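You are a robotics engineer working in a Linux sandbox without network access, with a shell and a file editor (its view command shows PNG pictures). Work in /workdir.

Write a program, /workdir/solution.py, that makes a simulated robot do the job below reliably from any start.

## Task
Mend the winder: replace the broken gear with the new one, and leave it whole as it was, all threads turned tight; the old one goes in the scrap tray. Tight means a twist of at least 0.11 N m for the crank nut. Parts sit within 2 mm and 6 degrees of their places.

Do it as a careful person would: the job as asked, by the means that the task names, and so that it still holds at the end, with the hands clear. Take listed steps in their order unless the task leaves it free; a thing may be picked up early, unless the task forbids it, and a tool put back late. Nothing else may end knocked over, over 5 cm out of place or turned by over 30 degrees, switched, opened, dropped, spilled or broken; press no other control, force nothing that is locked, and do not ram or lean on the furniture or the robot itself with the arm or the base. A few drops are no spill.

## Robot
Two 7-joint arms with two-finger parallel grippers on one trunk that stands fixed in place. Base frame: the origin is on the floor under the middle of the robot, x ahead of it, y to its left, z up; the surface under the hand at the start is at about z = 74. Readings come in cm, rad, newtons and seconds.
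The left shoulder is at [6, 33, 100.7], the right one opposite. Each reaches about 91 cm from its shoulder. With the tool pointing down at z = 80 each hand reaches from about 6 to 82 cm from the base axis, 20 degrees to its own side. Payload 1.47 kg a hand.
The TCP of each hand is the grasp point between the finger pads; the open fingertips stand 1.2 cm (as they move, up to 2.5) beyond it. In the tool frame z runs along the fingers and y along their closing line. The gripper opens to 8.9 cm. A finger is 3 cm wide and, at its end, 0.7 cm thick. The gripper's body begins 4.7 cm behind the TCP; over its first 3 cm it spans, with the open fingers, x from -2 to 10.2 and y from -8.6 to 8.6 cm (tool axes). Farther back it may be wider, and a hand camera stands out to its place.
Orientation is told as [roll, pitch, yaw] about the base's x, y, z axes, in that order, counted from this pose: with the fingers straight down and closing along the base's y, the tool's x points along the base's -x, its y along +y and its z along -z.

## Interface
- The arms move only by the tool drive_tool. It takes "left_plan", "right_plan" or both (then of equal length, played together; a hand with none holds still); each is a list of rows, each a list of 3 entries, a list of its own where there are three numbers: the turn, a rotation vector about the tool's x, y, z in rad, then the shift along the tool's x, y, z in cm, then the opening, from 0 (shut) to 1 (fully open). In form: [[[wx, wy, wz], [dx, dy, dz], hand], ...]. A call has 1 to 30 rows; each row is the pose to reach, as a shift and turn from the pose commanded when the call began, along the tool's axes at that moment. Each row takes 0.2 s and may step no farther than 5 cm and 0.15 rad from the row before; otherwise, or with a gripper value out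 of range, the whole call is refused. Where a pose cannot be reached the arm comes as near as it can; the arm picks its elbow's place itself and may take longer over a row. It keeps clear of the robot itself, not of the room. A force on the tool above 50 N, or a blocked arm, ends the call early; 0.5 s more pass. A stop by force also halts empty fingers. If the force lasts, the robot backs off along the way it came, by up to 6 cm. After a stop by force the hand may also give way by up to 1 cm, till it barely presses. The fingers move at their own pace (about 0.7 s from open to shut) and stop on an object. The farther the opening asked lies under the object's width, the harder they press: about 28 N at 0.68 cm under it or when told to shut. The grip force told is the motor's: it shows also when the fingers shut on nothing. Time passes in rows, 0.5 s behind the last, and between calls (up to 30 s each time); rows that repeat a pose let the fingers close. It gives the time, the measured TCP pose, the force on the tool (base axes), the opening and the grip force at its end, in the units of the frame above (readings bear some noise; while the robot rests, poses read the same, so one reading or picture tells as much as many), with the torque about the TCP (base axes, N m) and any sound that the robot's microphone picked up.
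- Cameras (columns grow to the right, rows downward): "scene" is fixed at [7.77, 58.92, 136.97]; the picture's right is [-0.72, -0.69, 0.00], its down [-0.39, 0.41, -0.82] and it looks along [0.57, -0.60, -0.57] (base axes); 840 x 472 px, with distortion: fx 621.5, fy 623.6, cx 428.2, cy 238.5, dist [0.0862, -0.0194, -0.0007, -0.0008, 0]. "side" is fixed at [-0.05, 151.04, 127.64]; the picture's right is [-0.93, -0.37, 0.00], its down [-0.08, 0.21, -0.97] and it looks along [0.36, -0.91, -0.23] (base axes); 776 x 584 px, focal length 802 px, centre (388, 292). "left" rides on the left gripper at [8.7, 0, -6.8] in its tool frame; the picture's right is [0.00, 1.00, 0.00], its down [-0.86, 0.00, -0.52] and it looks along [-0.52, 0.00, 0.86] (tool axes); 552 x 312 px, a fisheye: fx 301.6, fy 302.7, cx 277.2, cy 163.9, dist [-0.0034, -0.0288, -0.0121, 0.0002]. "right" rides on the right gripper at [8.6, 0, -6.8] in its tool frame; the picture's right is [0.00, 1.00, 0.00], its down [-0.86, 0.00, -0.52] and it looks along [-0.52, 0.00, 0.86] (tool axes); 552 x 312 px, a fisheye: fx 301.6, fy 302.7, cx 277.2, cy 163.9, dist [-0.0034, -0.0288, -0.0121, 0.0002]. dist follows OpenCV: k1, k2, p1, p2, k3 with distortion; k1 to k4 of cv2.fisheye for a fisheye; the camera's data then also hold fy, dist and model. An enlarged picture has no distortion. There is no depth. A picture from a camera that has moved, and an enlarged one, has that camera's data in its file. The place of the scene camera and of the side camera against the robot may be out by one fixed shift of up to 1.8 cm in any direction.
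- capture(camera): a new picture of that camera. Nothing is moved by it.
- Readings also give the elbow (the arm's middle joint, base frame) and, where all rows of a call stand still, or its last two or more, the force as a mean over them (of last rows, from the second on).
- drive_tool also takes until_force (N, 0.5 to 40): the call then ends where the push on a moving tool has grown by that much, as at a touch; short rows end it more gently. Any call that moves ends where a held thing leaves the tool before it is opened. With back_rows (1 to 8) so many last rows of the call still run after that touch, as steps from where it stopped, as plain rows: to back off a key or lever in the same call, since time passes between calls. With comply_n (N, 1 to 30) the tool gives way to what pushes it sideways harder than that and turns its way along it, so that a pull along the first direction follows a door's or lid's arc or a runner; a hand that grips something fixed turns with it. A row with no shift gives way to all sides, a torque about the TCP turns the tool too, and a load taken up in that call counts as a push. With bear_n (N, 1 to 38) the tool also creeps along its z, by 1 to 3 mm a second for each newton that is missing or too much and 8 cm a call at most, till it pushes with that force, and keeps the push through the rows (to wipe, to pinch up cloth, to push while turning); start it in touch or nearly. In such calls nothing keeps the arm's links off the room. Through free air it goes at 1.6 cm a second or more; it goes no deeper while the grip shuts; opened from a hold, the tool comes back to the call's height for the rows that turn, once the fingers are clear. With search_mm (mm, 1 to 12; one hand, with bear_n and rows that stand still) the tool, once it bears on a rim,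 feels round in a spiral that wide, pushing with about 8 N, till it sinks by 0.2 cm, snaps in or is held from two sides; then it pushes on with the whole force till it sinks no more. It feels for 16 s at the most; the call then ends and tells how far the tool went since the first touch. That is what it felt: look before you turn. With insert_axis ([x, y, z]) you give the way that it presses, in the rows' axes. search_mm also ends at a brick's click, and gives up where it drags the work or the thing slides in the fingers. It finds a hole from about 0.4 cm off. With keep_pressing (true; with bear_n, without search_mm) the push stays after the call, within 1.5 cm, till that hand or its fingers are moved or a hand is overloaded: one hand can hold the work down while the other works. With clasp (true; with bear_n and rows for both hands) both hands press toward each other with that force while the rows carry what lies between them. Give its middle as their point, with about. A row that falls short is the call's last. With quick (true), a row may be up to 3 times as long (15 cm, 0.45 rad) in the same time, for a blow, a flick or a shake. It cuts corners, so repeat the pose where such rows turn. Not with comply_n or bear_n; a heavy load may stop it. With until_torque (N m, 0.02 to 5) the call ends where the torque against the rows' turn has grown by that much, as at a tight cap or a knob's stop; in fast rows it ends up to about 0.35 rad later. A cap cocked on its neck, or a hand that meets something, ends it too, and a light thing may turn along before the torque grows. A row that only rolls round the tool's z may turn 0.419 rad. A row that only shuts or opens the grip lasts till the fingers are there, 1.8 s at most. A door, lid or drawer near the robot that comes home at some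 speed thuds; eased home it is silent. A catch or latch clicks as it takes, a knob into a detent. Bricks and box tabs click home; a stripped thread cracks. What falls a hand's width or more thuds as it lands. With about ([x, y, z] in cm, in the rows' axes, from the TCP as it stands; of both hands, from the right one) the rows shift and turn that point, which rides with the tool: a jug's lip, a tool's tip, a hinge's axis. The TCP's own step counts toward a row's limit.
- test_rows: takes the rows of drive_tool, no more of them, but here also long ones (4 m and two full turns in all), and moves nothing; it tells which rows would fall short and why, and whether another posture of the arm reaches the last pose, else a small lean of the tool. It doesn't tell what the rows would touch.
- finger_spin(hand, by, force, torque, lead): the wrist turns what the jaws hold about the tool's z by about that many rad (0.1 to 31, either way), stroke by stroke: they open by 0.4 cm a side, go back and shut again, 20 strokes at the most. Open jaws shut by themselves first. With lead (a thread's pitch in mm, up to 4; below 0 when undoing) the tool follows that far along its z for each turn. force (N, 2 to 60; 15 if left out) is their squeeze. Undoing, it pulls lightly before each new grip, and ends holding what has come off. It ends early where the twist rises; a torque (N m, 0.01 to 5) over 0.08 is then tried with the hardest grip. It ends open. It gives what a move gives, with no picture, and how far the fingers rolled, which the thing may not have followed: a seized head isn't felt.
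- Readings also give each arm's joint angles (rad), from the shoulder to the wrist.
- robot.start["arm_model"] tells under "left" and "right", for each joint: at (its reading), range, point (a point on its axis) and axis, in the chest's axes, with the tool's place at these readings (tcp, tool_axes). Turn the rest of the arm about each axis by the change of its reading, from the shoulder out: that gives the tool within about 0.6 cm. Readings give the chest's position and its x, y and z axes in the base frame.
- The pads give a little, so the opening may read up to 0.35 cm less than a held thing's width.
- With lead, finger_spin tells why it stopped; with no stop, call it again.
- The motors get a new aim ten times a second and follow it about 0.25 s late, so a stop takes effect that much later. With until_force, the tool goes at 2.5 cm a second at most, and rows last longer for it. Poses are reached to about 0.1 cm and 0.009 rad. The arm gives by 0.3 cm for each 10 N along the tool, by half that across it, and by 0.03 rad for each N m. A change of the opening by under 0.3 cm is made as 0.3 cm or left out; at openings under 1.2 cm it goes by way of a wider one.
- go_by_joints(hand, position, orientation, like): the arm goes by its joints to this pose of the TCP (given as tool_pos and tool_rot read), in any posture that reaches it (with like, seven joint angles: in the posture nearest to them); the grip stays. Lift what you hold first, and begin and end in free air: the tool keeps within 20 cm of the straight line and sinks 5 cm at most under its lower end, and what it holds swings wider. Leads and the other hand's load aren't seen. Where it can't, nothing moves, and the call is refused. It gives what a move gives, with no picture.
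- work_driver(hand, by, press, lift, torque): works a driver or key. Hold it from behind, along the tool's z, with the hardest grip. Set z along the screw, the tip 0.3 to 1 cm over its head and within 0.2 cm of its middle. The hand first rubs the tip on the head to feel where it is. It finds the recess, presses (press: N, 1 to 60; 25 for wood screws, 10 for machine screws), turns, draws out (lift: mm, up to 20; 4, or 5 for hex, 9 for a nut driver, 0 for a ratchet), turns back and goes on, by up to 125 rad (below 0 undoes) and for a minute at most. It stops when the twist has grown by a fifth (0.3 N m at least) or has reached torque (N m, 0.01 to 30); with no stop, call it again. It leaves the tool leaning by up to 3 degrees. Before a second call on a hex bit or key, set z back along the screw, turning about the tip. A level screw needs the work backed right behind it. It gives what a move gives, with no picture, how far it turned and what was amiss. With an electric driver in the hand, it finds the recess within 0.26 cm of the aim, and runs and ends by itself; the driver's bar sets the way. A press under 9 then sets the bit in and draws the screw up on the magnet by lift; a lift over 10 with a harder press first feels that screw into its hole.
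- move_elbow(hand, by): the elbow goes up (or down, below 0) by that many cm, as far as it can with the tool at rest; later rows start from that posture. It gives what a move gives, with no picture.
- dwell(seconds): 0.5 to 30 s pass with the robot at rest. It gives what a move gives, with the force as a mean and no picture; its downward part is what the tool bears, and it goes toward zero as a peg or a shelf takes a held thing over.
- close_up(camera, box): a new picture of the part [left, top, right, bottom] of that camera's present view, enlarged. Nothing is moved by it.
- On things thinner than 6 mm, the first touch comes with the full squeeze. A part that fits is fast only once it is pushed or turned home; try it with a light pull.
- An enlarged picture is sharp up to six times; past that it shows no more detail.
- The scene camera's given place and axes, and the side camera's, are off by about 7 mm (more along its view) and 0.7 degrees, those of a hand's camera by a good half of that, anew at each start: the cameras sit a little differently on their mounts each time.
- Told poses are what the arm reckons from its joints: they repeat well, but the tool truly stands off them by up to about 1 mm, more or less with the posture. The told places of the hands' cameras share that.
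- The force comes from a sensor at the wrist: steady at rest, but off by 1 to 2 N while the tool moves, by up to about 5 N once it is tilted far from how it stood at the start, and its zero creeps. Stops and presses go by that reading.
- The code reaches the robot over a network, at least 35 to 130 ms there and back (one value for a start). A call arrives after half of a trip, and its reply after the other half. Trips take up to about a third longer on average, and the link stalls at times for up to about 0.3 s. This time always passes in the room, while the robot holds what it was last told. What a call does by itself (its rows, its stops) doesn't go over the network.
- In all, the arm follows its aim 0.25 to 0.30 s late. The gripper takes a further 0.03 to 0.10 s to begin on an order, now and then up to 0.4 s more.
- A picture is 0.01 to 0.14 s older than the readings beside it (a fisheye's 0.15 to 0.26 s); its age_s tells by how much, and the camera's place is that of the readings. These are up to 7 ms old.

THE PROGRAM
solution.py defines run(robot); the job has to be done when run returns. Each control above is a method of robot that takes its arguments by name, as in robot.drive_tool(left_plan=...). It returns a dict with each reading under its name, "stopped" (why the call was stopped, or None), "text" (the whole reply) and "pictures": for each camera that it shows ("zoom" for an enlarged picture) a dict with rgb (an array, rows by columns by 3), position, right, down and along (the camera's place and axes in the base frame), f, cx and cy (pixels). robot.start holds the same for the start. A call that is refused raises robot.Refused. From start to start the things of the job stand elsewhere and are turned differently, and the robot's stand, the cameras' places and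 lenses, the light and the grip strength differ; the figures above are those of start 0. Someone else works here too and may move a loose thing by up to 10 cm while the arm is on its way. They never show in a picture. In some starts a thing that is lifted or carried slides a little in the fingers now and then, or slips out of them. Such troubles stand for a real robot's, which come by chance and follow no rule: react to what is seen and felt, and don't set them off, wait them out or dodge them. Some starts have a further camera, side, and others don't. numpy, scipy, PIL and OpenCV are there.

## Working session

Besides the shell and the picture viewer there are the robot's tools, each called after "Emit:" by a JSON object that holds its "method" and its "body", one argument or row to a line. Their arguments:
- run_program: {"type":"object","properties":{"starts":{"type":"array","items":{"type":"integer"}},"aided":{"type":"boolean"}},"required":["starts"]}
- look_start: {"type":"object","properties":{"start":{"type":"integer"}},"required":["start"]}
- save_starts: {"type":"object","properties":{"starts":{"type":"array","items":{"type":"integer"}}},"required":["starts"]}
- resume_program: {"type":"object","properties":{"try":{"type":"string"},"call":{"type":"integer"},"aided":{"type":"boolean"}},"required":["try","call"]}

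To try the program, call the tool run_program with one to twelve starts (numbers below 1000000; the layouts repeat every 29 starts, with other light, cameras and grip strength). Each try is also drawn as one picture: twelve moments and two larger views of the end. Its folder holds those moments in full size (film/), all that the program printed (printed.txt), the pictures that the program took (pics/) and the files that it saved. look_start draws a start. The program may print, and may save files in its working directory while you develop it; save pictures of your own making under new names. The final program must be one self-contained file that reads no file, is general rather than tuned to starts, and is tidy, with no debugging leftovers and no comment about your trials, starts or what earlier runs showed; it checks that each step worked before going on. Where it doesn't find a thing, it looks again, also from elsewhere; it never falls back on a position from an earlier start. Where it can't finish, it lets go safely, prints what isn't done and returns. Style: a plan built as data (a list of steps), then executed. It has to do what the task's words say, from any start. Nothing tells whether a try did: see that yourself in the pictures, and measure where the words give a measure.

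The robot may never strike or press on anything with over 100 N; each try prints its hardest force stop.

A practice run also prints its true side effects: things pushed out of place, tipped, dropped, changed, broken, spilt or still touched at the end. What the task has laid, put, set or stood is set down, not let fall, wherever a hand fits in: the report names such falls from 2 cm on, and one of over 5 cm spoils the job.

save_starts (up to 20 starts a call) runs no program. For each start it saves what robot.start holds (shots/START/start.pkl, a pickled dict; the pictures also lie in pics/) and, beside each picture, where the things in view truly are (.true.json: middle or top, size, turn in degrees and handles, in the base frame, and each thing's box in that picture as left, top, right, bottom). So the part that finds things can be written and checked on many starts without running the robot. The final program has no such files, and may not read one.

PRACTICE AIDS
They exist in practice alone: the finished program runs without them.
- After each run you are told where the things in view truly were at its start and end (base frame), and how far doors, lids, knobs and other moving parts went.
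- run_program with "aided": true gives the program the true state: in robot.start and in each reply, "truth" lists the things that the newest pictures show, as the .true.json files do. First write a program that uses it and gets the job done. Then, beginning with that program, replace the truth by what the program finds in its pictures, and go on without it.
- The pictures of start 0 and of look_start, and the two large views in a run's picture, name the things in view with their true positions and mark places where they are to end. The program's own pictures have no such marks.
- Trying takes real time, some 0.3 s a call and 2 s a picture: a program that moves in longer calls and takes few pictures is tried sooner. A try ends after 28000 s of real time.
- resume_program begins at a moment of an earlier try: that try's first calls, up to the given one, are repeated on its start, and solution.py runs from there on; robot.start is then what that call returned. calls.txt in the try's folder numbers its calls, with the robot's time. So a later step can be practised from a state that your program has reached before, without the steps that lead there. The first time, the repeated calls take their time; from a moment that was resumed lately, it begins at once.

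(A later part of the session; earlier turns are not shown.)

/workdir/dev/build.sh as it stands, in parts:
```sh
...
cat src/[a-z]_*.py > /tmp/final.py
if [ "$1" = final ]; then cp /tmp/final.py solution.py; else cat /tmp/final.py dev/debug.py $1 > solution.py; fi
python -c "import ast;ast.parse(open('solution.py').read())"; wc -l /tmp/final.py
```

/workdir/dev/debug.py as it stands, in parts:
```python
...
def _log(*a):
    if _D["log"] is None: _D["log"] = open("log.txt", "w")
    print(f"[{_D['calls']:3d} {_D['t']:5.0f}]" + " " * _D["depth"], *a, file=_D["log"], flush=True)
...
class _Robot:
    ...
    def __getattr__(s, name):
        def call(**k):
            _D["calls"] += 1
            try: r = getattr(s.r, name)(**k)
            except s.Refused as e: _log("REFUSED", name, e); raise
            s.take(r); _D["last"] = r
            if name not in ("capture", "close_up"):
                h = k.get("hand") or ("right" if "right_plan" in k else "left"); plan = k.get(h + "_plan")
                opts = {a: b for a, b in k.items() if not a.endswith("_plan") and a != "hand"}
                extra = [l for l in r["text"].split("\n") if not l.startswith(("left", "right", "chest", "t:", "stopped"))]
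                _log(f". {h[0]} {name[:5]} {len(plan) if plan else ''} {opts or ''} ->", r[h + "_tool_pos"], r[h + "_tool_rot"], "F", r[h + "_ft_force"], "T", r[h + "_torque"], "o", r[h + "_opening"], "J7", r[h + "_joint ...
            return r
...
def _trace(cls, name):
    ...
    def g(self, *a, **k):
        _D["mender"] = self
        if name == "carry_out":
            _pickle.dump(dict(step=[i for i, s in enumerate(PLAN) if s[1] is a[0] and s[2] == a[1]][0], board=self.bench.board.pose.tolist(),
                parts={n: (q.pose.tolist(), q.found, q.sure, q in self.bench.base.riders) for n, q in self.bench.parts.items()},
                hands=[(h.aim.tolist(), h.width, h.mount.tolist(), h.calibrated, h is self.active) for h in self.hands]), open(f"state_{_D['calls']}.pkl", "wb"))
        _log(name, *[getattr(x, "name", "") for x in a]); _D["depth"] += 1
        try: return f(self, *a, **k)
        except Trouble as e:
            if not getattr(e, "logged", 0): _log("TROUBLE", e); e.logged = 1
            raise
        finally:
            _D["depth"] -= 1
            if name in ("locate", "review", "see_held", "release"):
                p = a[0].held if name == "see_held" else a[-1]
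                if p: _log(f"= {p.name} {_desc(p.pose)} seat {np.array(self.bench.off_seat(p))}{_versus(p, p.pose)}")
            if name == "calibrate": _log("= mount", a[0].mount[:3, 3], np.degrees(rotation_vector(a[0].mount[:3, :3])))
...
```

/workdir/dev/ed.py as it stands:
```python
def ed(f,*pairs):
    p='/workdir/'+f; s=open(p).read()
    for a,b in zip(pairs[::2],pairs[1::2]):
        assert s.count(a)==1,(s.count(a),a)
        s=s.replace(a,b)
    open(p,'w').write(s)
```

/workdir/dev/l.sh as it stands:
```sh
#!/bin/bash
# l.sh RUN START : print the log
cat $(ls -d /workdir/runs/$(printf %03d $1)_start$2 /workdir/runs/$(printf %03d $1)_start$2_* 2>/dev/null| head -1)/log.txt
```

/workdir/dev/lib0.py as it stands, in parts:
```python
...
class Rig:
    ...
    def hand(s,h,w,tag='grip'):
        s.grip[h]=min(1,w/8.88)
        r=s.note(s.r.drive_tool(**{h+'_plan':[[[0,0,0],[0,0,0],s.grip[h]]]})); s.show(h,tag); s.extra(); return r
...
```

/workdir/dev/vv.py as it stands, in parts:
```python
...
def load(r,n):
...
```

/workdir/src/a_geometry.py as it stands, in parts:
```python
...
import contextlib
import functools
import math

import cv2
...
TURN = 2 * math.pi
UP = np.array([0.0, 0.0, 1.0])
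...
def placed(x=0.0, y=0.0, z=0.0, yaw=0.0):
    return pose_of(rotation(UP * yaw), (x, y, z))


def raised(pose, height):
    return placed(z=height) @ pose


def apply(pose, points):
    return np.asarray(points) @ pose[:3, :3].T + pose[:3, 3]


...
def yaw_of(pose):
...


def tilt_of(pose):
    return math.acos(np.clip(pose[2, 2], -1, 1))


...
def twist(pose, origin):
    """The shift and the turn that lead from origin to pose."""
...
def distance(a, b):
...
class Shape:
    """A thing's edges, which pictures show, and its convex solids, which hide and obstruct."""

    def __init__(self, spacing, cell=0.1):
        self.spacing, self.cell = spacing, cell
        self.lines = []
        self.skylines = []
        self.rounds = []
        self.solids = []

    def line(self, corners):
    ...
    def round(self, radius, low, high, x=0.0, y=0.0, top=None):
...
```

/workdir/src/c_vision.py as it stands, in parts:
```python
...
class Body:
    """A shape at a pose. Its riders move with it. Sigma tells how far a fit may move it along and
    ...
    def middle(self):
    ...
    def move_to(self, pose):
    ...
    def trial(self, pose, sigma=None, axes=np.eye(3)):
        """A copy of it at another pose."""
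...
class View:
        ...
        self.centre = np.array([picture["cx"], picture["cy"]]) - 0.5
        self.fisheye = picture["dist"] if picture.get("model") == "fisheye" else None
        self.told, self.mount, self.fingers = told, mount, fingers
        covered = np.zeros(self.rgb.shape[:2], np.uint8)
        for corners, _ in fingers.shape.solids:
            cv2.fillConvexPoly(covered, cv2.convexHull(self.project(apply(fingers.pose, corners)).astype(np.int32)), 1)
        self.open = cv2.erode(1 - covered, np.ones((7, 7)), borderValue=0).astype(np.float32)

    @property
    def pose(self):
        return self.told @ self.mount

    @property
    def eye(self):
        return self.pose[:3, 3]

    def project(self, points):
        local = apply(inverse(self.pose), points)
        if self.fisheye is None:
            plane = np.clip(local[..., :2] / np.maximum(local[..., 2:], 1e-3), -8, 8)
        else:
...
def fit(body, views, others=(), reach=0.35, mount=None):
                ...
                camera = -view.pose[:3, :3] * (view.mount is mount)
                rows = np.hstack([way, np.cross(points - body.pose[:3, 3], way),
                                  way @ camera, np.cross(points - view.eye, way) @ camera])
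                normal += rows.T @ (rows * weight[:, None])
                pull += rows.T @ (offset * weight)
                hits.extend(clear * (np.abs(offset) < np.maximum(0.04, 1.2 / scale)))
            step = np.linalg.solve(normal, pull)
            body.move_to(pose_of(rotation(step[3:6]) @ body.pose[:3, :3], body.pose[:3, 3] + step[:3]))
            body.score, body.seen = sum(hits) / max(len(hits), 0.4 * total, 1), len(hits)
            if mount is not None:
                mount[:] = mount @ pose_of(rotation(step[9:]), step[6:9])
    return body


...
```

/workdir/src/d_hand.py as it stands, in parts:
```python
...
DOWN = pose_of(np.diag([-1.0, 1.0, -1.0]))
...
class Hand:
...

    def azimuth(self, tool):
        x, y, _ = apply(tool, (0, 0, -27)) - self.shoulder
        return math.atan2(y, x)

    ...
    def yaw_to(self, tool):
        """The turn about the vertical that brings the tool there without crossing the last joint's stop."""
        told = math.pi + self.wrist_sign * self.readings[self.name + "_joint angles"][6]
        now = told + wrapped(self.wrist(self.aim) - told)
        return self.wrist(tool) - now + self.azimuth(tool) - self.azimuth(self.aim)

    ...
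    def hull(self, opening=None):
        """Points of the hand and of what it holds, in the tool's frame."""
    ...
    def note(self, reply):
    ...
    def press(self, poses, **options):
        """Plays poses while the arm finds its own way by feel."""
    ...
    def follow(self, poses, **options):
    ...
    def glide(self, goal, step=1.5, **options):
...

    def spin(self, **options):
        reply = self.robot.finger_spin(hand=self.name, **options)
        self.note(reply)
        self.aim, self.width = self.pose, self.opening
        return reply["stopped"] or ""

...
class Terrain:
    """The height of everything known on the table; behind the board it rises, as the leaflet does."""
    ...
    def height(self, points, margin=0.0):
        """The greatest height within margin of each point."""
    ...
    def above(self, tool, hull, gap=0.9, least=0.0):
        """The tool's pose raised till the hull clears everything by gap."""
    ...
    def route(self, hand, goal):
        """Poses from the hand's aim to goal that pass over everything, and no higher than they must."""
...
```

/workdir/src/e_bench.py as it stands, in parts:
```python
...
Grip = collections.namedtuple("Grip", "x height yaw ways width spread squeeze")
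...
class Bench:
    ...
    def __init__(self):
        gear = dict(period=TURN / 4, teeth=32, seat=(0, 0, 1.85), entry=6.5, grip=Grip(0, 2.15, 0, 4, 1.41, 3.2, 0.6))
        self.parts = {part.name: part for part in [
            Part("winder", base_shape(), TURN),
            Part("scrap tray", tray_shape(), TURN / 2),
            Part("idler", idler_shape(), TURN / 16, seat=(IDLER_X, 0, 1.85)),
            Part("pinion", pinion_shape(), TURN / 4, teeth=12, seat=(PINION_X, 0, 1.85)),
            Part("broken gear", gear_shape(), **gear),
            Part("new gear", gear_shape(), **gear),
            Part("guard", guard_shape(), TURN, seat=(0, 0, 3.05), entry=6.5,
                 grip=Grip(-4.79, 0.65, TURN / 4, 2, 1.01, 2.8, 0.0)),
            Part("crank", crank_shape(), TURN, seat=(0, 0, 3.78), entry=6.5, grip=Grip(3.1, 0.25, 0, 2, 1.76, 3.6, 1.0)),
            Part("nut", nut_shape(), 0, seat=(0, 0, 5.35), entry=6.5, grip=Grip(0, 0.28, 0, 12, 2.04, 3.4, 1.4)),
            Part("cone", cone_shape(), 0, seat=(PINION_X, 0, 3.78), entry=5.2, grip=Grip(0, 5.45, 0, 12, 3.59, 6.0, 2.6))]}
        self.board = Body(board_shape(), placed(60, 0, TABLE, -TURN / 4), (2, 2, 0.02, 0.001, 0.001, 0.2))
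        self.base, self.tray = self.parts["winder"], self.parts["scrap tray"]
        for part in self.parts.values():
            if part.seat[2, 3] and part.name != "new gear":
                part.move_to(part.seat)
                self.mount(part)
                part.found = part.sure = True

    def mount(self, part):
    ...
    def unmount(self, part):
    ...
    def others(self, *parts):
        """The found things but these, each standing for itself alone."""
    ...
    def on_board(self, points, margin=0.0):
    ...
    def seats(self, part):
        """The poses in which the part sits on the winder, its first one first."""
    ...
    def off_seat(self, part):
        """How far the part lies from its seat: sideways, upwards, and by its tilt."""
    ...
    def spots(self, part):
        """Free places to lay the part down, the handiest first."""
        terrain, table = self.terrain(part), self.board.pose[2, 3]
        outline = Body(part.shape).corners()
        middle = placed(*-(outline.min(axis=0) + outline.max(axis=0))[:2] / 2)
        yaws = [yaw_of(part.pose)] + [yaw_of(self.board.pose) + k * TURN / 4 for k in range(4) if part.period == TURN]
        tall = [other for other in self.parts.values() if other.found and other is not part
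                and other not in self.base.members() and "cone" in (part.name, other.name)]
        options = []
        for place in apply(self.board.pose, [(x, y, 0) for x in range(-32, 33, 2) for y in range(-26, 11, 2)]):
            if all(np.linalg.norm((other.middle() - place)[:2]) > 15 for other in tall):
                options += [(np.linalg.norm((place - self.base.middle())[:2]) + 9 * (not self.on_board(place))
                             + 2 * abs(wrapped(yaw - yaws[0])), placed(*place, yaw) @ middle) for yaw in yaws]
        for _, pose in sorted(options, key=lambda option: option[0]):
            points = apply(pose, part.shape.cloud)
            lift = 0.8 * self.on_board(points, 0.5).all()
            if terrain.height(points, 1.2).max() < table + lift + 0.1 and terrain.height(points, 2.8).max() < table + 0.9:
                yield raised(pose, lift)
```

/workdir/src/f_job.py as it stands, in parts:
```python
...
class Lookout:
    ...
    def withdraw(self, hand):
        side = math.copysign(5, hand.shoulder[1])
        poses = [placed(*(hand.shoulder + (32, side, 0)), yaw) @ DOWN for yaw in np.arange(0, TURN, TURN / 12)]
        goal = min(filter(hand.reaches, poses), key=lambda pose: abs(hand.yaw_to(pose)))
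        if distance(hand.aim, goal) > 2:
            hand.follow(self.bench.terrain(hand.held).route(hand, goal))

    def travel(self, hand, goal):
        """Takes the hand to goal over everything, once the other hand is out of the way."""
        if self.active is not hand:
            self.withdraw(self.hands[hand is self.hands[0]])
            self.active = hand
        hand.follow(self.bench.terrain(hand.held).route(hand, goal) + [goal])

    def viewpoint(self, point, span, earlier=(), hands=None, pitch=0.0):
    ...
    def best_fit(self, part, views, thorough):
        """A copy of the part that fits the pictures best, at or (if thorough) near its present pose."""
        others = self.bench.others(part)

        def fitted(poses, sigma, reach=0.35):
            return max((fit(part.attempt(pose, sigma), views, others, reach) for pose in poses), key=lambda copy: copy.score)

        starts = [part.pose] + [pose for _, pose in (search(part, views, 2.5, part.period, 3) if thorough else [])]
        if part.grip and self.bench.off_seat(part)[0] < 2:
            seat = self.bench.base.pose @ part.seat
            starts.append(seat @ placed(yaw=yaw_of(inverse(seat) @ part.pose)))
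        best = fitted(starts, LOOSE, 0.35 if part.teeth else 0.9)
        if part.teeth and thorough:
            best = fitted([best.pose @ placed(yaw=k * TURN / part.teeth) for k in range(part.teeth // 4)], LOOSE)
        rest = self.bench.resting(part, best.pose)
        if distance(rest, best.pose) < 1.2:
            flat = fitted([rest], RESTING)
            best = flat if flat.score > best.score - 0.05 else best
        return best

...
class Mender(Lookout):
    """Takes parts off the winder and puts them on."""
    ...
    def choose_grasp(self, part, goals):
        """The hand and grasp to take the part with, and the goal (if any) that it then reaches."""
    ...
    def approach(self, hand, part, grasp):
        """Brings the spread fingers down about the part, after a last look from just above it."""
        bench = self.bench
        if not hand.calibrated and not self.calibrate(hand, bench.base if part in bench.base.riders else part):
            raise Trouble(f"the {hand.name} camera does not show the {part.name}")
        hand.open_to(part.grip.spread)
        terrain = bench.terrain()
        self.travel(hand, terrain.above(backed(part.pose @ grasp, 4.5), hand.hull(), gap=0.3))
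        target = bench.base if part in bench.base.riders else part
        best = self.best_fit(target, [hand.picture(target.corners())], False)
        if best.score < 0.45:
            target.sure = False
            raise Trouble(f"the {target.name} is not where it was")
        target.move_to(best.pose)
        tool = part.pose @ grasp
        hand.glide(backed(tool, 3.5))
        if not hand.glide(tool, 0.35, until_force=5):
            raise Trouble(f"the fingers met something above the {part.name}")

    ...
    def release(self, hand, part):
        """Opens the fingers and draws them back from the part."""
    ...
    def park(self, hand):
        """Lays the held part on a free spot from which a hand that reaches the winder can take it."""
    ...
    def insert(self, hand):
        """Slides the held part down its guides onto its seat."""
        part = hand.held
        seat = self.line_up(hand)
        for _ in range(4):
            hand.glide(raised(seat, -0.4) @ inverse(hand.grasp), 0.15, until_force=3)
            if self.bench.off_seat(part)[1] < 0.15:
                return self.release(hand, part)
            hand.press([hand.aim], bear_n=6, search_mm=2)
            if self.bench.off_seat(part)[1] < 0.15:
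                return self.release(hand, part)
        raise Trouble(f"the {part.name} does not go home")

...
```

```bash
cd /workdir; dev/l.sh 22 0 | awk '/carry_out/{n++} n>=7' | cut -c1-200 | head -62
```

```text
[111   370] carry_out  
[111   370]  review new gear
[111   370]  = new gear [64.06 -11.70 74.85] y-22.6 t0.3 seat [26.62 -1.96  0.01] | err [-0.05 -0.01  0.09] dyaw -0.6 tilt 0
[111   370]  approach left new gear 
[112   373]   . l drive 11  -> [62.73, -11.21, 84.11] [-0.005, 0.201, 2.747] F [0.4, 0.4, -0.5] T [-0.06, 0.06, -0.03] o 3.15 J7 0.372  
[113   373]   fit new gear v[25] (False,) score 0.84 n523 flat [64.19 -11.69 74.94] y-22.6 t0.0 | err [0.09 0.01 0.18] dyaw -0.6 tilt 0 0.2s
[114   374]   . l drive 1  -> [63.15, -11.26, 83.26] [-0.005, 0.202, 2.747] F [0.2, 0.3, -0.2] T [-0.04, 0.02, -0.02] o 3.15 J7 0.368  
[115   377]   . l drive 11 {'until_force': 5} -> [63.67, -11.48, 79.74] [0.004, 0.197, 2.749] F [0.6, 0.4, -0.5] T [-0.05, 0.07, -0.02] o 3.15 J7 0.363  
[115   377]  close_on left new gear
[116   378]   . l drive 1  -> [63.67, -11.49, 79.76] [0.004, 0.197, 2.749] F [0.4, 0.2, -0.5] T [-0.03, 0.06, -0.01] o 1.41 J7 0.363  
[116   378]  lift left new gear
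[117   380]   . l drive 3 {'until_force': 20} -> [63.69, -11.45, 80.74] [0.004, 0.197, 2.749] F [0.5, 0.1, -1.4] T [-0.01, 0.07, -0.02] o 1.41 J7 0.361  
[117   380]  insert left
[117   380]   line_up left
[118   384]    . l drive 17  -> [57.48, 14.5, 87.05] [0.004, 0.197, 2.616] F [0.4, 0.2, -1.0] T [-0.02, 0.04, -0.02] o 1.41 J7 -0.192  
[118   384]    see_held left winder
[119   384]     fit in see_held v[26] score 0.55 n365 [57.96 14.19 82.26] y-30.3 t0.5
[119   384]     fit in see_held v[26] score 0.55 n367 [57.91 14.22 82.09] y-30.3 t0.1
[119   384]     fit in see_held v[26] score 0.34 n364 [58.25 14.05 82.27] y-30.5 t8.0
[119   384]     fit in see_held v[26] score 0.49 n363 [57.85 14.25 82.20] y-30.4 t3.9
[119   384]     fit in see_held v[26] score 0.24 n369 [58.72 13.77 82.25] y-30.4 t14.3
[119   384]     fit in see_held v[26] score 0.21 n366 [57.30 14.59 82.13] y-30.2 t16.0
[119   384]     fit in see_held v[26] score 0.23 n370 [59.07 13.57 82.51] y-30.1 t30.3
[119   384]     fit in see_held v[26] score 0.19 n363 [56.81 14.88 82.30] y-30.2 t31.6
[119   384]     fit winder v[26] (False,) score 0.57 n792 flat [57.96 14.09 74.95] y-119.7 t0.0 | err [ 0.09 -0.15  0.15] dyaw 0.3 tilt 0 0.2s
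[119   384]    = new gear [57.96 14.19 82.26] y-30.3 t0.5 seat [0.1  5.46 0.01] | err [ 0.07 -0.02  0.1 ] dyaw -0.3 tilt 0
[120   388]   . l drive 30 {'until_force': 3} -> [57.51, 14.5, 84.96] [0.004, 0.197, 2.616] F [0.3, 0.0, -1.0] T [-0.01, 0.05, -0.01] o 1.41 J7 -0.187 stopped in row 17 (left hand): the force on the t
[121   399]   . l drive 1 {'bear_n': 6, 'search_mm': 2} -> [57.51, 14.45, 81.68] [-0.005, 0.199, 2.621] F [-0.1, 0.6, -0.2] T [-0.02, 0.03, -0.01] o 1.41 J7 -0.159 stopped in row 1 (left hand): it san
[121   399]   release left new gear
[122   400]    . l drive 1  -> [57.51, 14.45, 81.68] [-0.005, 0.199, 2.621] F [0.4, 0.1, -0.3] T [-0.01, 0.04, -0.01] o 3.15 J7 -0.159  
[123   401]    . l drive 3  -> [57.4, 14.54, 82.69] [-0.005, 0.201, 2.621] F [0.4, 0.2, -0.5] T [-0.03, 0.05, -0.03] o 3.15 J7 -0.164  
[124   402]    . l drive 3  -> [57.33, 14.59, 86.09] [-0.003, 0.199, 2.623] F [0.3, 0.2, -0.4] T [-0.04, 0.03, -0.01] o 3.15 J7 -0.175  
[124   402]   = new gear [58.02 14.17 76.89] y-29.9 t0.7 seat [0.1  0.09 0.01] | err [ 0.12 -0.05  0.23] dyaw 0.1 tilt 0
[124   402]  review new gear
[125   404]   . l drive 7  -> [63.71, 15.57, 94.83] [0.0, 0.0, 2.62] F [0.4, 0.1, -0.4] T [0.0, 0.06, 0.0] o 3.15 J7 -0.188  
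[127   408]   . l drive 13  -> [58.93, 13.56, 94.76] [0.002, 0.0, 1.313] F [0.3, 0.2, -0.3] T [-0.01, 0.05, 0.0] o 3.15 J7 -1.391  
[128   408]   fit winder v[27, 28] (False,) score 0.70 n1885 flat [57.89 14.16 74.90] y-120.0 t0.1 | err [0.04 0.02 0.09] dyaw 0.0 tilt 0 0.5s
[128   408]   fit new gear v[27, 28] (False,) score 0.66 n1086 free [57.86 14.21 76.69] y-30.0 t0.5 | err [-0.03 -0.    0.03] dyaw -0.0 tilt 0 0.2s
[128   408]  = new gear [57.86 14.21 76.69] y-30.0 t0.5 seat [ 0.05 -0.06  0.01] | err [-0.03 -0.    0.03] dyaw -0.0 tilt 0
[128   408] carry_out  
[128   408]  review guard
[128   408]  = guard [39.34 15.76 74.15] y-94.3 t0.0 seat [18.62 -3.82  0.  ] | err [0.12 0.04 0.15] dyaw -0.3 tilt 0
[128   408]  approach left guard 
[129   410]   . l drive 1  -> [58.92, 13.56, 94.76] [0.002, 0.0, 1.314] F [0.3, 0.1, -0.4] T [0.01, 0.06, 0.0] o 2.75 J7 -1.391  
[130   414]   . l drive 17  -> [39.69, 20.48, 81.75] [0.001, -0.001, 3.068] F [0.3, 0.0, -0.3] T [0.02, 0.04, 0.0] o 2.75 J7 0.244  
[131   414]   fit guard v[29] (False,) score 0.63 n404 free [39.19 15.77 74.12] y-93.9 t1.4 | err [-0.07  0.07  0.04] dyaw 0.1 tilt 0 0.1s
[132   415]   . l drive 1  -> [39.43, 20.73, 80.65] [0.021, 0.01, 3.072] F [0.0, 0.5, -0.2] T [-0.06, 0.03, -0.01] o 2.75 J7 0.218  
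[133   417]   . l drive 10 {'until_force': 5} -> [39.51, 20.63, 77.16] [0.021, 0.012, 3.072] F [0.5, 0.2, -0.3] T [-0.01, 0.07, -0.01] o 2.75 J7 0.265  
[133   417]  close_on left guard
[134   419]   . l drive 1  -> [39.52, 20.62, 77.16] [0.021, 0.012, 3.072] F [0.6, 0.0, -0.3] T [-0.05, 0.11, 0.0] o 1.01 J7 0.265  
[134   419]  lift left guard
[135   420]   . l drive 3 {'until_force': 20} -> [39.53, 20.56, 78.15] [0.021, 0.012, 3.07] F [0.4, 0.3, -1.2] T [-0.03, 0.07, -0.01] o 1.01 J7 0.251  
[135   420]  insert left
[135   420]   line_up left
[136   424]    . l drive 16  -> [60.33, 18.39, 85.31] [0.002, 0.005, 2.621] F [0.4, 0.3, -1.2] T [-0.02, 0.05, -0.01] o 1.01 J7 -0.173  
[136   424]    see_held left winder
[137   424]     fit in see_held v[30] score 0.67 n348 [57.96 14.19 82.19] y-120.0 t0.3
[137   424]     fit winder v[30] (False,) score 0.28 n223 flat [57.92 14.16 74.94] y-119.9 t0.0 | err [0.06 0.01 0.14] dyaw 0.1 tilt 0 0.2s
[137   424]     TROUBLE the winder is not where it was
[137   424]    = guard [57.96 14.19 82.19] y-120.0 t0.3 seat [0.07 4.23 0.01] | err [0.06 0.07 0.01] dyaw 0.0 tilt 1
[137   424]  recover
[137   424]   lift left guard
```

```bash
cd /workdir; dev/l.sh 22 1 | grep "fit guard" | cut -c1-200 | head -12; python dev/vv.py 22.0 2 520 o30; cp /tmp/a.png /tmp/b.png; ls runs/022_start1/o*guard*
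```

```text
[ 97   365]     fit guard v[23] (False,) score 0.71 n410 free [39.24 15.44 73.96] y-93.6 t1.1 | err [ 0.09  0.02 -0.04] dyaw 0.4 tilt 0 0.1s
[165   491]   fit guard v[39] (False,) score 0.38 n416 free [39.09 15.48 74.01] y-93.4 t2.1 | err [-0.11  0.07 -0.04] dyaw 0.6 tilt 0 0.1s
[169   495]     fit guard v[40] (False,) score 0.71 n410 free [39.19 15.42 73.98] y-93.7 t1.1 | err [ 0.06  0.01 -0.03] dyaw 0.3 tilt 0 0.1s
[172   498]   fit guard v[41] (False,) score 0.32 n416 free [39.02 15.46 74.03] y-93.7 t1.1 | err [-0.14  0.05 -0.03] dyaw 0.3 tilt 0 0.1s
[176   502]     fit guard v[42] (False,) score 0.70 n410 free [39.23 15.42 73.94] y-93.7 t1.2 | err [ 0.09 -0.   -0.07] dyaw 0.3 tilt 0 0.1s
[178   505]     fit guard v[42, 43] (True,) score 0.64 n810 free [39.22 15.42 73.93] y-93.7 t1.1 | err [ 0.08  0.01 -0.08] dyaw 0.3 tilt 0 0.9s
[181   511]   fit guard v[44] (False,) score 0.28 n413 flat [39.07 15.50 74.22] y-93.9 t0.0 | err [-0.07  0.09  0.22] dyaw 0.1 tilt 0 0.1s
[185   514]     fit guard v[45] (False,) score 0.71 n410 free [39.23 15.43 73.95] y-93.7 t1.1 | err [ 0.08  0.01 -0.05] dyaw 0.3 tilt 0 0.1s
[188   517]   fit guard v[46] (False,) score 0.39 n415 free [39.11 15.45 74.02] y-93.4 t2.3 | err [-0.1   0.05 -0.04] dyaw 0.6 tilt 0 0.1s
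[192   521]     fit guard v[47] (False,) score 0.72 n411 free [39.22 15.43 73.98] y-93.6 t1.0 | err [ 0.08  0.01 -0.02] dyaw 0.4 tilt 0 0.1s
[195   525]   fit guard v[48] (False,) score 0.39 n415 free [39.09 15.44 74.02] y-93.3 t1.9 | err [-0.12  0.04 -0.02] dyaw 0.7 tilt 0 0.1s
[199   529]     fit guard v[49] (False,) score 0.71 n410 free [39.23 15.44 73.97] y-93.7 t1.0 | err [ 0.09  0.02 -0.04] dyaw 0.3 tilt 0 0.1s
runs/022_start1/o023_guard.jpg
runs/022_start1/o039_guard.jpg
runs/022_start1/o040_guard.jpg
runs/022_start1/o041_guard.jpg
runs/022_start1/o042_guard.jpg
runs/022_start1/o043_guard.jpg
runs/022_start1/o044_guard.jpg
runs/022_start1/o045_guard.jpg
runs/022_start1/o046_guard.jpg
runs/022_start1/o047_guard.jpg
runs/022_start1/o048_guard.jpg
runs/022_start1/o049_guard.jpg
runs/022_start1/o050_guard.jpg
```

```bash
cd /workdir; python dev/vv.py 22.1 2 520 39 o39 40 o40; python -c "
import cv2,numpy as np
a=cv2.imread('/tmp/a.png');b=cv2.imread('/tmp/b.png');print(a.shape,b.shape)
b=cv2.resize(b,(a.shape[1],int(b.shape[0]*a.shape[1]/b.shape[1])));cv2.imwrite('/tmp/a.png',np.vstack([a,b]))"
```

```text
(1040, 1040, 3) (520, 1040, 3)
```

View /tmp/a.png

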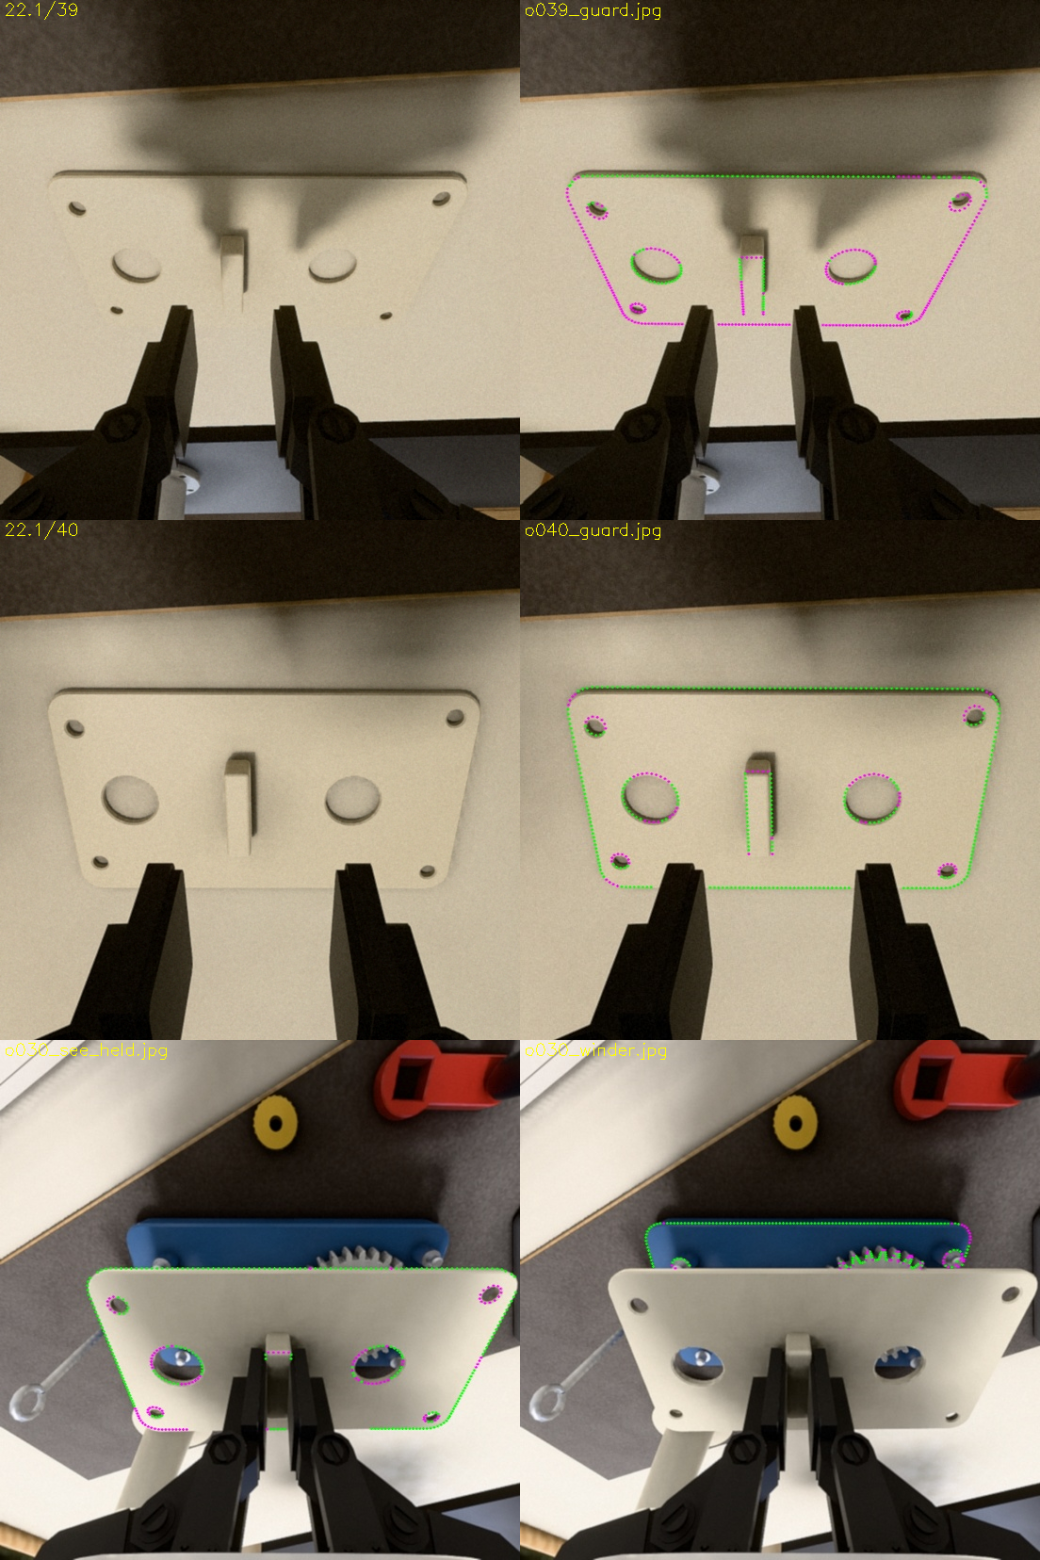

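```bash
cd /workdir; python - <<'E'
import pickle,numpy as np
np.set_printoptions(precision=1,suppress=True,linewidth=200)
for st in range(0,29,2):
    s=pickle.load(open(f'shots/{st}/start.pkl','rb'))
    print(st,*[f"{np.array(s[h+'_joint angles'])} {np.array(s[h+'_tool_pos']).round()}" for h in('left','right')])
print(s['arm_model']['right']['axis'][:3],s['arm_model']['right']['range'][:2])
E
cat runs/022_start7/calls.txt | head -5 | cut -c1-200
```

```text
0 [-1.1 -0.4  0.8  2.   0.3  1.4  2.7] [ 46.  37. 107.] [ 0.5  0.   0.1  1.9 -0.   1.2 -2.6] [ 46.  -6. 102.]
2 [-1.1 -0.3  0.7  2.   0.2  1.4  2.6] [ 45.  46. 107.] [ 0.4  0.1  0.2  1.8 -0.   1.2 -2.5] [ 46.  -2. 100.]
4 [ 1.  -0.6 -0.6  2.1 -0.3  1.6 -2.6] [ 39.  25. 110.] [ 0.5 -0.1  0.   1.9  0.   1.3 -2.6] [ 45. -10. 103.]
6 [ 1.7 -0.8 -1.2  2.1 -0.7  1.5 -2.4] [ 47.  25. 101.] [ 1.1 -0.4 -0.4  2.1 -0.1  1.4 -2.4] [ 37. -11. 107.]
8 [ 0.8 -0.5 -0.7  2.2 -0.3  1.4 -2.9] [ 44.  34. 104.] [ 0.3  0.3  0.4  1.6 -0.1  1.3 -2.4] [ 50.  -0. 100.]
10 [-0.6 -0.4  0.4  2.2  0.2  1.3  3. ] [ 44.  35. 104.] [ 0.1  0.2  0.5  1.6 -0.1  1.4 -2.5] [ 51.  -3. 104.]
12 [ 0.8 -0.5 -0.2  2.1 -0.1  1.5 -2.5] [ 36.  15. 109.] [ 0.9 -0.3 -0.2  2.  -0.1  1.5 -2.5] [ 38. -11. 109.]
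14 [ 1.7 -1.1 -1.1  1.8 -1.   1.8 -2.5] [ 50.  40. 105.] [ 0.5  0.   0.1  1.9 -0.   1.2 -2.5] [ 46.  -6. 100.]
16 [-1.2 -0.5  0.8  2.2  0.4  1.3  2.6] [ 43.  40. 101.] [ 0.5  0.2  0.2  1.8 -0.   1.2 -2.4] [46.  1. 99.]
18 [ 1.1 -0.6 -0.7  2.2 -0.4  1.4 -2.5] [ 40.  24. 104.] [ 0.8 -0.1 -0.3  2.  -0.   1.3 -2.6] [ 45. -13. 102.]
20 [ 1.5 -0.7 -0.8  2.  -0.5  1.6 -2.4] [ 41.  22. 109.] [ 0.6 -0.1 -0.1  1.9 -0.   1.3 -2.6] [ 45. -12. 106.]
22 [ 0.7 -0.3 -0.3  2.2 -0.1  1.3 -2.7] [ 43.  18. 102.] [ 1.5 -0.3 -0.9  2.1 -0.3  1.3 -2.5] [ 44. -15. 103.]
24 [ 1.5 -0.7 -1.1  2.2 -0.6  1.4 -2.5] [ 45.  29. 100.] [ 1.1 -0.3 -0.4  2.  -0.1  1.4 -2.4] [ 38. -11. 108.]
26 [ 0.9 -0.6 -0.5  2.2 -0.3  1.5 -2.7] [ 37.  27. 108.] [ 0.6 -0.1  0.1  1.8  0.   1.4 -2.4] [ 39.  -4. 109.]
28 [ 1.4 -0.6 -0.8  2.2 -0.4  1.4 -2.4] [ 41.  21. 105.] [ 1.4 -0.4 -0.8  2.2 -0.3  1.3 -2.5] [ 43. -18. 103.]
[[0.0, 0.0, 1.0], [-0.9775, 0.211, 0.0], [-0.0916, -0.4246, 0.9007]] [[-3.05433, 3.05433], [-2.02458, 2.05949]]
1 9.6 s drive_tool
2 12.1 s drive_tool
3 12.2 s close_up
4 14.2 s drive_tool
5 14.3 s close_up
```

```bash
cd /workdir; python - <<'E'
exec(open('dev/ed.py').read())
ed('dev/debug.py','_log(name, *[getattr(x, "name", "") for x in a])','_log(name, *[getattr(x, "name", x if isinstance(x, str) else "") for x in a])',
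'''"J7", r[h + "_joint angles"][6 if "out of reach" not in r["text"] else slice(7)], (r["stopped"] or "")[:70], " ".join(extra)[:300])''',
'''"J", [round(r[h + "_joint angles"][i], 1) for i in (0, 1, 2, 6)], (r["stopped"] or "").replace("stopped in ", "").replace(f" ({h} hand)", "").replace("the force on the tool ", "F ")[:150], " ".join(extra)[:200])''')
E
for s in 1 3 4 5 8; do dev/l.sh 22 $s | awk '/insert left|insert right/{n++} n==1' | grep -v "fit in" | awk '/review/{exit} {print}' | grep "until_force\|bear_n\|= new" | cut -c1-290 | sed 's/ T \[.*J7 [-0-9.]*//'; echo; done
```

```text
[153   467]    = new gear [63.41 14.93 82.23] y-3.8 t0.6 seat [0.11 5.37 0.01] | err [-0.01 -0.07  0.07] dyaw 0.2 tilt 1
[154   474]   . l drive 30 {'until_force': 3} -> [63.45, 14.86, 82.41] [0.0, 0.0, -1.637] F [0.3, 0.0, -0.7]  
[155   477]   . l drive 9 {'until_force': 3} -> [63.47, 14.82, 81.39] [0.0, 0.0, -1.637] F [0.4, 0.3, 0.5] stopped in row 9 (left hand): the force on the tool changed by as much 
[158   480]   = new gear [63.48 14.83 76.78] y-3.9 t0.1 seat [ 0.02 -0.08  0.  ] | err [-0.02 -0.07  0.12] dyaw 0.1 tilt 0

[129   426]    = new gear [59.88 7.58 82.22] y112.2 t0.2 seat [0.11 5.44 0.01] | err [-0.02  0.08  0.26] dyaw -0.8 tilt 0
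[130   432]   . r drive 30 {'until_force': 3} -> [59.93, 7.68, 83.55] [0.0, 0.0, 1.964] F [-0.7, 0.4, -0.8] stopped in row 24 (right hand): the force on the tool changed by as mu 
[131   447]   . r drive 1 {'bear_n': 6, 'search_mm': 2} -> [59.8, 7.63, 81.6] [-0.014, -0.003, 1.932] F [0.2, 0.1, 1.0] stopped in row 1 (right hand): it sank and bears again, or is held fro the right tool went since the first touch: [-0.11, -0.04, -0.
[132   449]   . r drive 4 {'until_force': 3} -> [59.8, 7.64, 81.6] [-0.012, -0.005, 1.944] F [0.0, 0.7, 0.9] stopped in row 3 (right hand): the force on the tool changed by as muc 
[133   466]   . r drive 1 {'bear_n': 6, 'search_mm': 2} -> [59.76, 7.59, 81.59] [-0.011, -0.007, 1.984] F [-3.0, 0.4, 7.0]  the right tool went since the first touch: [-0.05, -0.05, -0.02]
[136   470]   = new gear [59.78 7.63 76.92] y113.4 t0.7 seat [0.15 0.14 0.01] | err [-0.03  0.11  0.26] dyaw -0.6 tilt 0

[143   455]    = new gear [62.98 5.73 82.12] y-75.6 t0.5 seat [0.16 5.58 0.01] | err [-0.01  0.02 -0.04] dyaw -0.6 tilt 0
[144   461]   . r drive 30 {'until_force': 3} -> [63.08, 5.72, 83.61] [0.007, -0.007, 1.819] F [0.3, -0.3, -1.3] stopped in row 24 (right hand): the force on the tool changed by as mu 
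[145   479]   . r drive 1 {'bear_n': 6, 'search_mm': 2} -> [62.7, 5.5, 81.31] [-0.01, -0.005, 1.831] F [-0.3, -0.6, 0.2] stopped in row 1 (right hand): it sank and bears again, or is held fro the right tool went since the first touch: [-0.41, -0.22, -0.
[148   483]   = new gear [62.73 5.52 76.68] y-74.9 t0.7 seat [0.42 0.14 0.02] | err [0.02 0.   0.02] dyaw 0.1 tilt 0

[131   411]    = new gear [54.27 1.19 82.28] y-12.1 t0.5 seat [0.04 5.58 0.01] | err [ 0.08 -0.02  0.02] dyaw -0.1 tilt 0
[132   418]   . r drive 30 {'until_force': 3} -> [54.24, 1.12, 82.39] [-0.003, -0.006, -1.784] F [-0.1, -0.1, -1.1]  
[133   420]   . r drive 11 {'until_force': 3} -> [54.24, 1.14, 81.15] [-0.001, -0.004, -1.785] F [0.1, 0.0, 0.2] stopped in row 11 (right hand): the force on the tool changed by as mu 
[136   424]   = new gear [54.29 1.16 76.68] y-12.2 t0.3 seat [ 0.04 -0.02  0.  ] | err [ 0.09 -0.03  0.02] dyaw -0.2 tilt 0

[130   406]    = new gear [53.58 18.09 82.35] y-18.6 t0.4 seat [0.15 5.48 0.01] | err [-0.03 -0.    0.09] dyaw 0.4 tilt 0
[131   410]   . r drive 30 {'until_force': 3} -> [53.3, 18.23, 84.7] [0.002, -0.204, -0.328] F [0.5, 0.4, -1.2] stopped in row 18 (right hand): the force on the tool changed by as mu 
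[132   417]   . r drive 1 {'bear_n': 6, 'search_mm': 2} -> [53.4, 18.23, 81.58] [0.002, -0.18, -0.323] F [-0.1, 1.9, 0.2] stopped in row 1 (right hand): it sank and bears again, or is held fro the right tool went since the first touch: [0.02, -0.04, -1
[135   420]   = new gear [53.74 18.13 76.80] y-18.3 t1.0 seat [ 0.03 -0.07  0.02] | err [0.07 0.02 0.14] dyaw 0.7 tilt 0
```

```bash
cd /workdir; python - <<'E'
exec(open('dev/ed.py').read())
ed('src/c_vision.py','max(len(hits), 0.4 * total, 1)','max(len(hits), min(0.4 * total, 150 * len(views)), 1)')
ed('src/e_bench.py','Grip(-4.79, 0.65, TURN / 4, 2, 1.01, 2.8, 0.0)','Grip(-4.79, 0.65, TURN / 4, 2, 1.01, 2.8, 0.3)',
'''        terrain, table = self.terrain(part), self.board.pose[2, 3]
        outline''','''        guard, table = self.parts["guard"], self.board.pose[2, 3]
        kept_free = itertools.islice(self.spots(guard), 1) if part is not guard and guard in self.base.riders else []
        terrain = Terrain(self.board, self.others(part) + [Body(guard.shape, pose) for pose in kept_free])
        outline''',
'''range(-26, 11, 2)]''','''range(-20, 11, 2)]''',
'''+ 9 * (not self.on_board(place))''','''+ 20 * (not self.on_board(place))''',
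'''            lift = 0.8 * self.on_board(points, 0.5).all()
            if terrain.height(points, 1.2).max() < table + lift + 0.1 and terrain.height(points, 2.8).max() < table + 0.9:
''','''            lift = 0.8 * self.on_board(points, -2.0 if part is guard else 0.5).all()
            if (terrain.height(points, 1.2).max() < table + lift + 0.1 and terrain.height(points, 2.8).max() < table + 0.9
                    and apply(inverse(self.board.pose), points)[:, 1].min() > -24):
''')
ed('src/a_geometry.py','import functools\n','import functools\nimport itertools\n')
ed('src/d_hand.py',
'''    def azimuth(self, tool):''','''    @property
    def joints(self):
        return self.readings[self.name + "_joint angles"]

    def azimuth(self, tool):''',
'self.readings[self.name + "_joint angles"][6]','self.joints[6]',
'''    def spin(self, **options):''','''    def repose(self):
        """Keeps the tool's pose, but takes the posture in which the shoulder swings freely ahead."""
        self.note(self.robot.go_by_joints(hand=self.name, position=self.readings[self.name + "_tool_pos"],
                                          orientation=self.readings[self.name + "_tool_rot"],
                                          like=[0, 0.3, 0, self.joints[3], 0, *self.joints[5:]]))
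        self.aim = self.pose

    def spin(self, **options):''')
ed('src/f_job.py',
'''        side = math.copysign(5, hand.shoulder[1])
        poses = [placed(*(hand.shoulder + (32, side, 0)), yaw)''','''        side = math.copysign(12, hand.shoulder[1])
        poses = [placed(*(hand.shoulder + (38, side, -3)), yaw)''',
'''        hand.follow(self.bench.terrain(hand.held).route(hand, goal) + [goal])
''','''        terrain = self.bench.terrain(hand.held)
        if abs(hand.joints[0]) + abs(hand.joints[2]) > 2.4 or (hand.joints[1] < -0.25 and abs(hand.joints[2]) > 0.3):
            hand.glide(terrain.above(hand.aim, hand.hull(), gap=12), 2.5)
            with contextlib.suppress(hand.robot.Refused):
                hand.repose()
        hand.follow(terrain.route(hand, goal) + [goal])
''',
'''            best = flat if flat.score > best.score - 0.05 else best
''','''            alike = np.linalg.norm(twist(flat.pose, best.pose) * (1, 1, 1, 7, 7, 7)) < 0.4
            best = flat if flat.score > best.score - (0.15 if alike else 0.05) else best
''',
'''        if best.score < 0.45:
            target.sure = False''','''        if best.score < (0.25 if distance(best.pose, target.pose) < 0.4 else 0.45):
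            target.sure = False''',
'''            hand.glide(raised(seat, -0.4) @ inverse(hand.grasp), 0.15, until_force=3)
            if self.bench.off_seat(part)[1] < 0.15:
                return self.release(hand, part)
            hand.press([hand.aim], bear_n=6, search_mm=2)
            if self.bench.off_seat(part)[1] < 0.15:
                return self.release(hand, part)
''','''            hand.glide(raised(hand.aim, -0.5 - self.bench.off_seat(part)[1]), 0.15, until_force=3)
            if self.bench.off_seat(part)[1] < 0.35:
                return self.release(hand, part)
            hand.press([hand.aim], bear_n=5, search_mm=2, insert_axis=(-hand.aim[2, :3]).tolist())
''')
E
dev/build.sh; cat > dev/p1.py <<'E'
exec(open('/workdir/dev/vv.py').read().split("if __name__")[0])
import types
def world(st):
    s=pickle.load(open(f'/workdir/shots/{st}/start.pkl','rb')); m=Mender(types.SimpleNamespace(start=s)); b=m.bench
    T={}
    for f in glob.glob(f'/workdir/shots/{st}/pics/*.true.json'):
        j=json.load(open(f))
        for t in (j if isinstance(j,list) else j.get('things') or j.get('truth')):
            if 'centre' in t: T[t['name']]=t
    P=lambda n,z:placed(*T[n]['centre'][:2],z,math.radians(T[n]['yaw']))
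    b.board.pose=P('winder parts board',74); 
    if b.board.pose[0,1]<0: b.board.pose=b.board.pose@placed(yaw=math.pi)
    b.base.move_to(P('winder base',74.8)@placed(4.9)); b.tray.move_to(P('scrap tray',74.8)); b.parts['new gear'].move_to(P('new gear',74.8))
    for p in b.parts.values(): p.found=True
    m.active=m.hands[0]
    return m
if __name__=='__main__' and sys.argv[0].endswith('p1.py'):
  for st in range(29):
    m=world(st); b=m.bench; out=f'{st:2} '; t0=time.time()
    def lay(hand,goal,*l):
        global out
        p=hand.held; d=np.linalg.norm((p.trial(goal).middle()-p.middle())[:2]); p.move_to(goal); hand.held=None; out+=f'{p.name} {hand.name[0]}{"B" if goal[2,3]>74.5 else "T"}{d:.0f} '
    m.lay=lay
    try:
        for n in ('cone','nut','crank','guard'):
            p=b.parts[n]; h,g,_=m.choose_grasp(p,[]); h.aim=p.pose@g; m.active=h; h.held=p; h.grasp=inverse(g); b.unmount(p); m.park(h)
        p=b.parts['broken gear']; h,g,goal=m.choose_grasp(p,[placed(*b.tray.pose[:3,3]+.4*UP,yaw_of(p.pose)+k*TURN/8) for k in range(8)]); b.unmount(p); out+=f'| scrap {h.name[0]}{"" if goal is not None else " RELAY"} |'; m.active=h; p.move_to(raised(b.tray.pose,.4))
        for n in ('new gear','guard','crank','nut','cone'):
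            p=b.parts[n]; S=b.seats(p); h,g,goal=m.choose_grasp(p,S); m.active=h
            out+=f' {n[:5]} {h.name[0]}{np.degrees(tilt_of(g@DOWN)):.0f}'+(' RELAY' if goal is None else '' if goal is S[0] else '*')
            p.move_to(S[0] if goal is None else goal); b.mount(p)
    except Trouble as e: out+=str(e)
    print(out,f'{time.time()-t0:.0f}s')
E
python dev/p1.py
```

```text
1455 /tmp/final.py
 0 cone lT22 nut lB11 crank lB11 guard lB20 | scrap l | new g l11 guard l0 crank l0 nut l0 cone l0 2s
 1 cone lT23 nut lB11 crank lB11 guard lB23 | scrap l | new g r0 RELAY guard l0 crank l0 nut l0 cone l0 2s
 2 cone lB39 nut lB12 crank lB18 guard lB21 | scrap l | new g r0* guard l0 crank l0 nut l0 cone l0* 2s
 3 cone lB13 nut lB10 crank lB11 there is no room for the guard 2s
 4 cone lT16 nut lB12 crank lB20 there is no room for the guard 2s
 5 cone lB14 nut lB10 crank lB16 there is no room for the guard 2s
 6 cone lB12 nut lB11 crank lB11 there is no room for the guard 2s
 7 cone lT22 nut lB11 crank lT20 guard lB19 | scrap l | new g r0* guard l0 crank l0 nut l0* cone l0 3s
 8 cone lT19 nut lB12 crank lB12 guard lB20 | scrap l | new g r11* guard l0 crank l0 nut l0 cone l0 2s
 9 cone lT14 nut lB10 crank lB11 guard lB19 | scrap l | new g r0 guard l0 crank l0 nut l0 cone l0 3s
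10 cone lB13 nut lB10 crank lB10 there is no room for the guard 2s
11 cone lT18 nut lB11 crank lB11 guard lB20 | scrap l | new g r11* guard l11 crank l0 nut l0* cone l0 2s
12 cone lT22 nut lB10 crank lB12 guard lB18 | scrap l | new g r0* guard l0 crank l0 nut l0 cone l0 2s
13 cone lT20 nut lT23 crank lT16 guard lB20 | scrap r | new g r11 guard l0 crank l0 nut l0 cone l0 3s
14 cone lB43 nut lB11 crank lB10 guard lB19 | scrap l | new g l11* guard l0 crank l0 nut l0 cone l0 2s
15 cone lT20 nut lB10 crank lT18 guard lB20 | scrap r | new g r0* guard l11 crank l0 nut l0 cone l0 3s
16 cone lB14 nut lB12 crank lB11 guard lB23 | scrap l | new g r0 RELAY guard l0 crank l0 nut l0 cone l0 2s
17 cone lT17 nut lB11 crank lB13 guard lB19 | scrap l | new g r11 RELAY guard l0 crank l11 nut l0 cone l0 2s
18 cone lT21 nut lB10 crank lB12 guard lB21 | scrap l | new g r0* guard l11 crank l0 nut l0* cone l0 3s
19 cone lT17 nut lB11 crank lB11 guard lB20 | scrap l | new g r0 guard l0 crank l0 nut l0 cone l0 2s
20 cone lT18 nut lB33 crank lB37 guard lB20 | scrap l | new g r11* guard l11 crank l0 nut l0* cone l0 3s
21 cone lB41 nut lB11 crank lB12 guard lB20 | scrap l | new g r0 RELAY guard l0 crank l0 nut l0 cone l0 2s
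22 cone lT20 nut lB12 crank lT27 guard lB20 | scrap l | new g r0* guard l0 crank l0 nut l0 cone l0 3s
23 cone lB12 nut lB11 crank lB12 there is no room for the guard 2s
24 cone lT18 nut lB11 crank lB11 guard lB21 | scrap l | new g r0* guard l0 crank l0 nut l0 cone l0 3s
25 cone lB13 nut lB11 crank lB19 guard lB31 | scrap r | new g r0 guard l0 crank l0 nut l0 cone l0 2s
26 cone lB34 nut lB11 crank lB12 guard lB20 | scrap l | new g r20 RELAY guard l0 crank l0 nut l0* cone l0 2sTraceback (most recent call last):
  File "/workdir/dev/p1.py", line 19, in <module>
    m=world(st); b=m.bench; out=f'{st:2} '; t0=time.time()
  File "/workdir/dev/p1.py", line 11, in world
    b.board.pose=P('winder parts board',74);
                 ~^^^^^^^^^^^^^^^^^^^^^^^^^
  File "/workdir/dev/p1.py", line 10, in <lambda>
    P=lambda n,z:placed(*T[n]['centre'][:2],z,math.radians(T[n]['yaw']))
                         ~^^^
KeyError: 'winder parts board'
```

```bash
cd /workdir; cat > /tmp/t.py <<'E'
exec(open('/workdir/dev/p1.py').read().split("if __name__=='__main__' and")[0])
ims=[]
for st in (0,3,4,8,13,20):
    s=pickle.load(open(f'/workdir/shots/{st}/start.pkl','rb')); m=world(st); p=s['pictures']['scene']
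    R=np.column_stack([p['right'],p['down'],p['along']]); K=np.array([[p['f'],0,p['cx']],[0,p['fy'],p['cy']],[0,0,1]])
    xs=np.arange(100,10,-.2); ys=np.arange(70,-60,-.2); G=np.dstack([*np.meshgrid(xs,ys,indexing='ij'),np.full((len(xs),len(ys)),74.)])
    L=(G-p['position'])@R; px=cv2.projectPoints(L.reshape(-1,3),np.zeros(3),np.zeros(3),K,np.array(p['dist']))[0].reshape(len(xs),len(ys),2).astype(np.float32)
    im=cv2.remap(np.asarray(p['rgb'])[...,::-1].copy(),px,None,1)
    for x in (30,40): cv2.line(im,(0,int((100-x)*5)),(650,int((100-x)*5)),(0,255,255),1)
    q=apply(m.bench.board.pose,[(-33,-25,0),(33,-25,0)]); cv2.line(im,*[(int((70-a[1])*5),int((100-a[0])*5)) for a in q],(0,0,255),1)
    cv2.putText(im,str(st),(4,16),0,.6,(0,255,255),1); ims.append(im)
cv2.imwrite('/tmp/a.png',cv2.resize(np.vstack([np.hstack(ims[:3]),np.hstack(ims[3:])]),None,fx=.7,fy=.7,interpolation=cv2.INTER_AREA))
E
python /tmp/t.py
```

```text
(no output)
```

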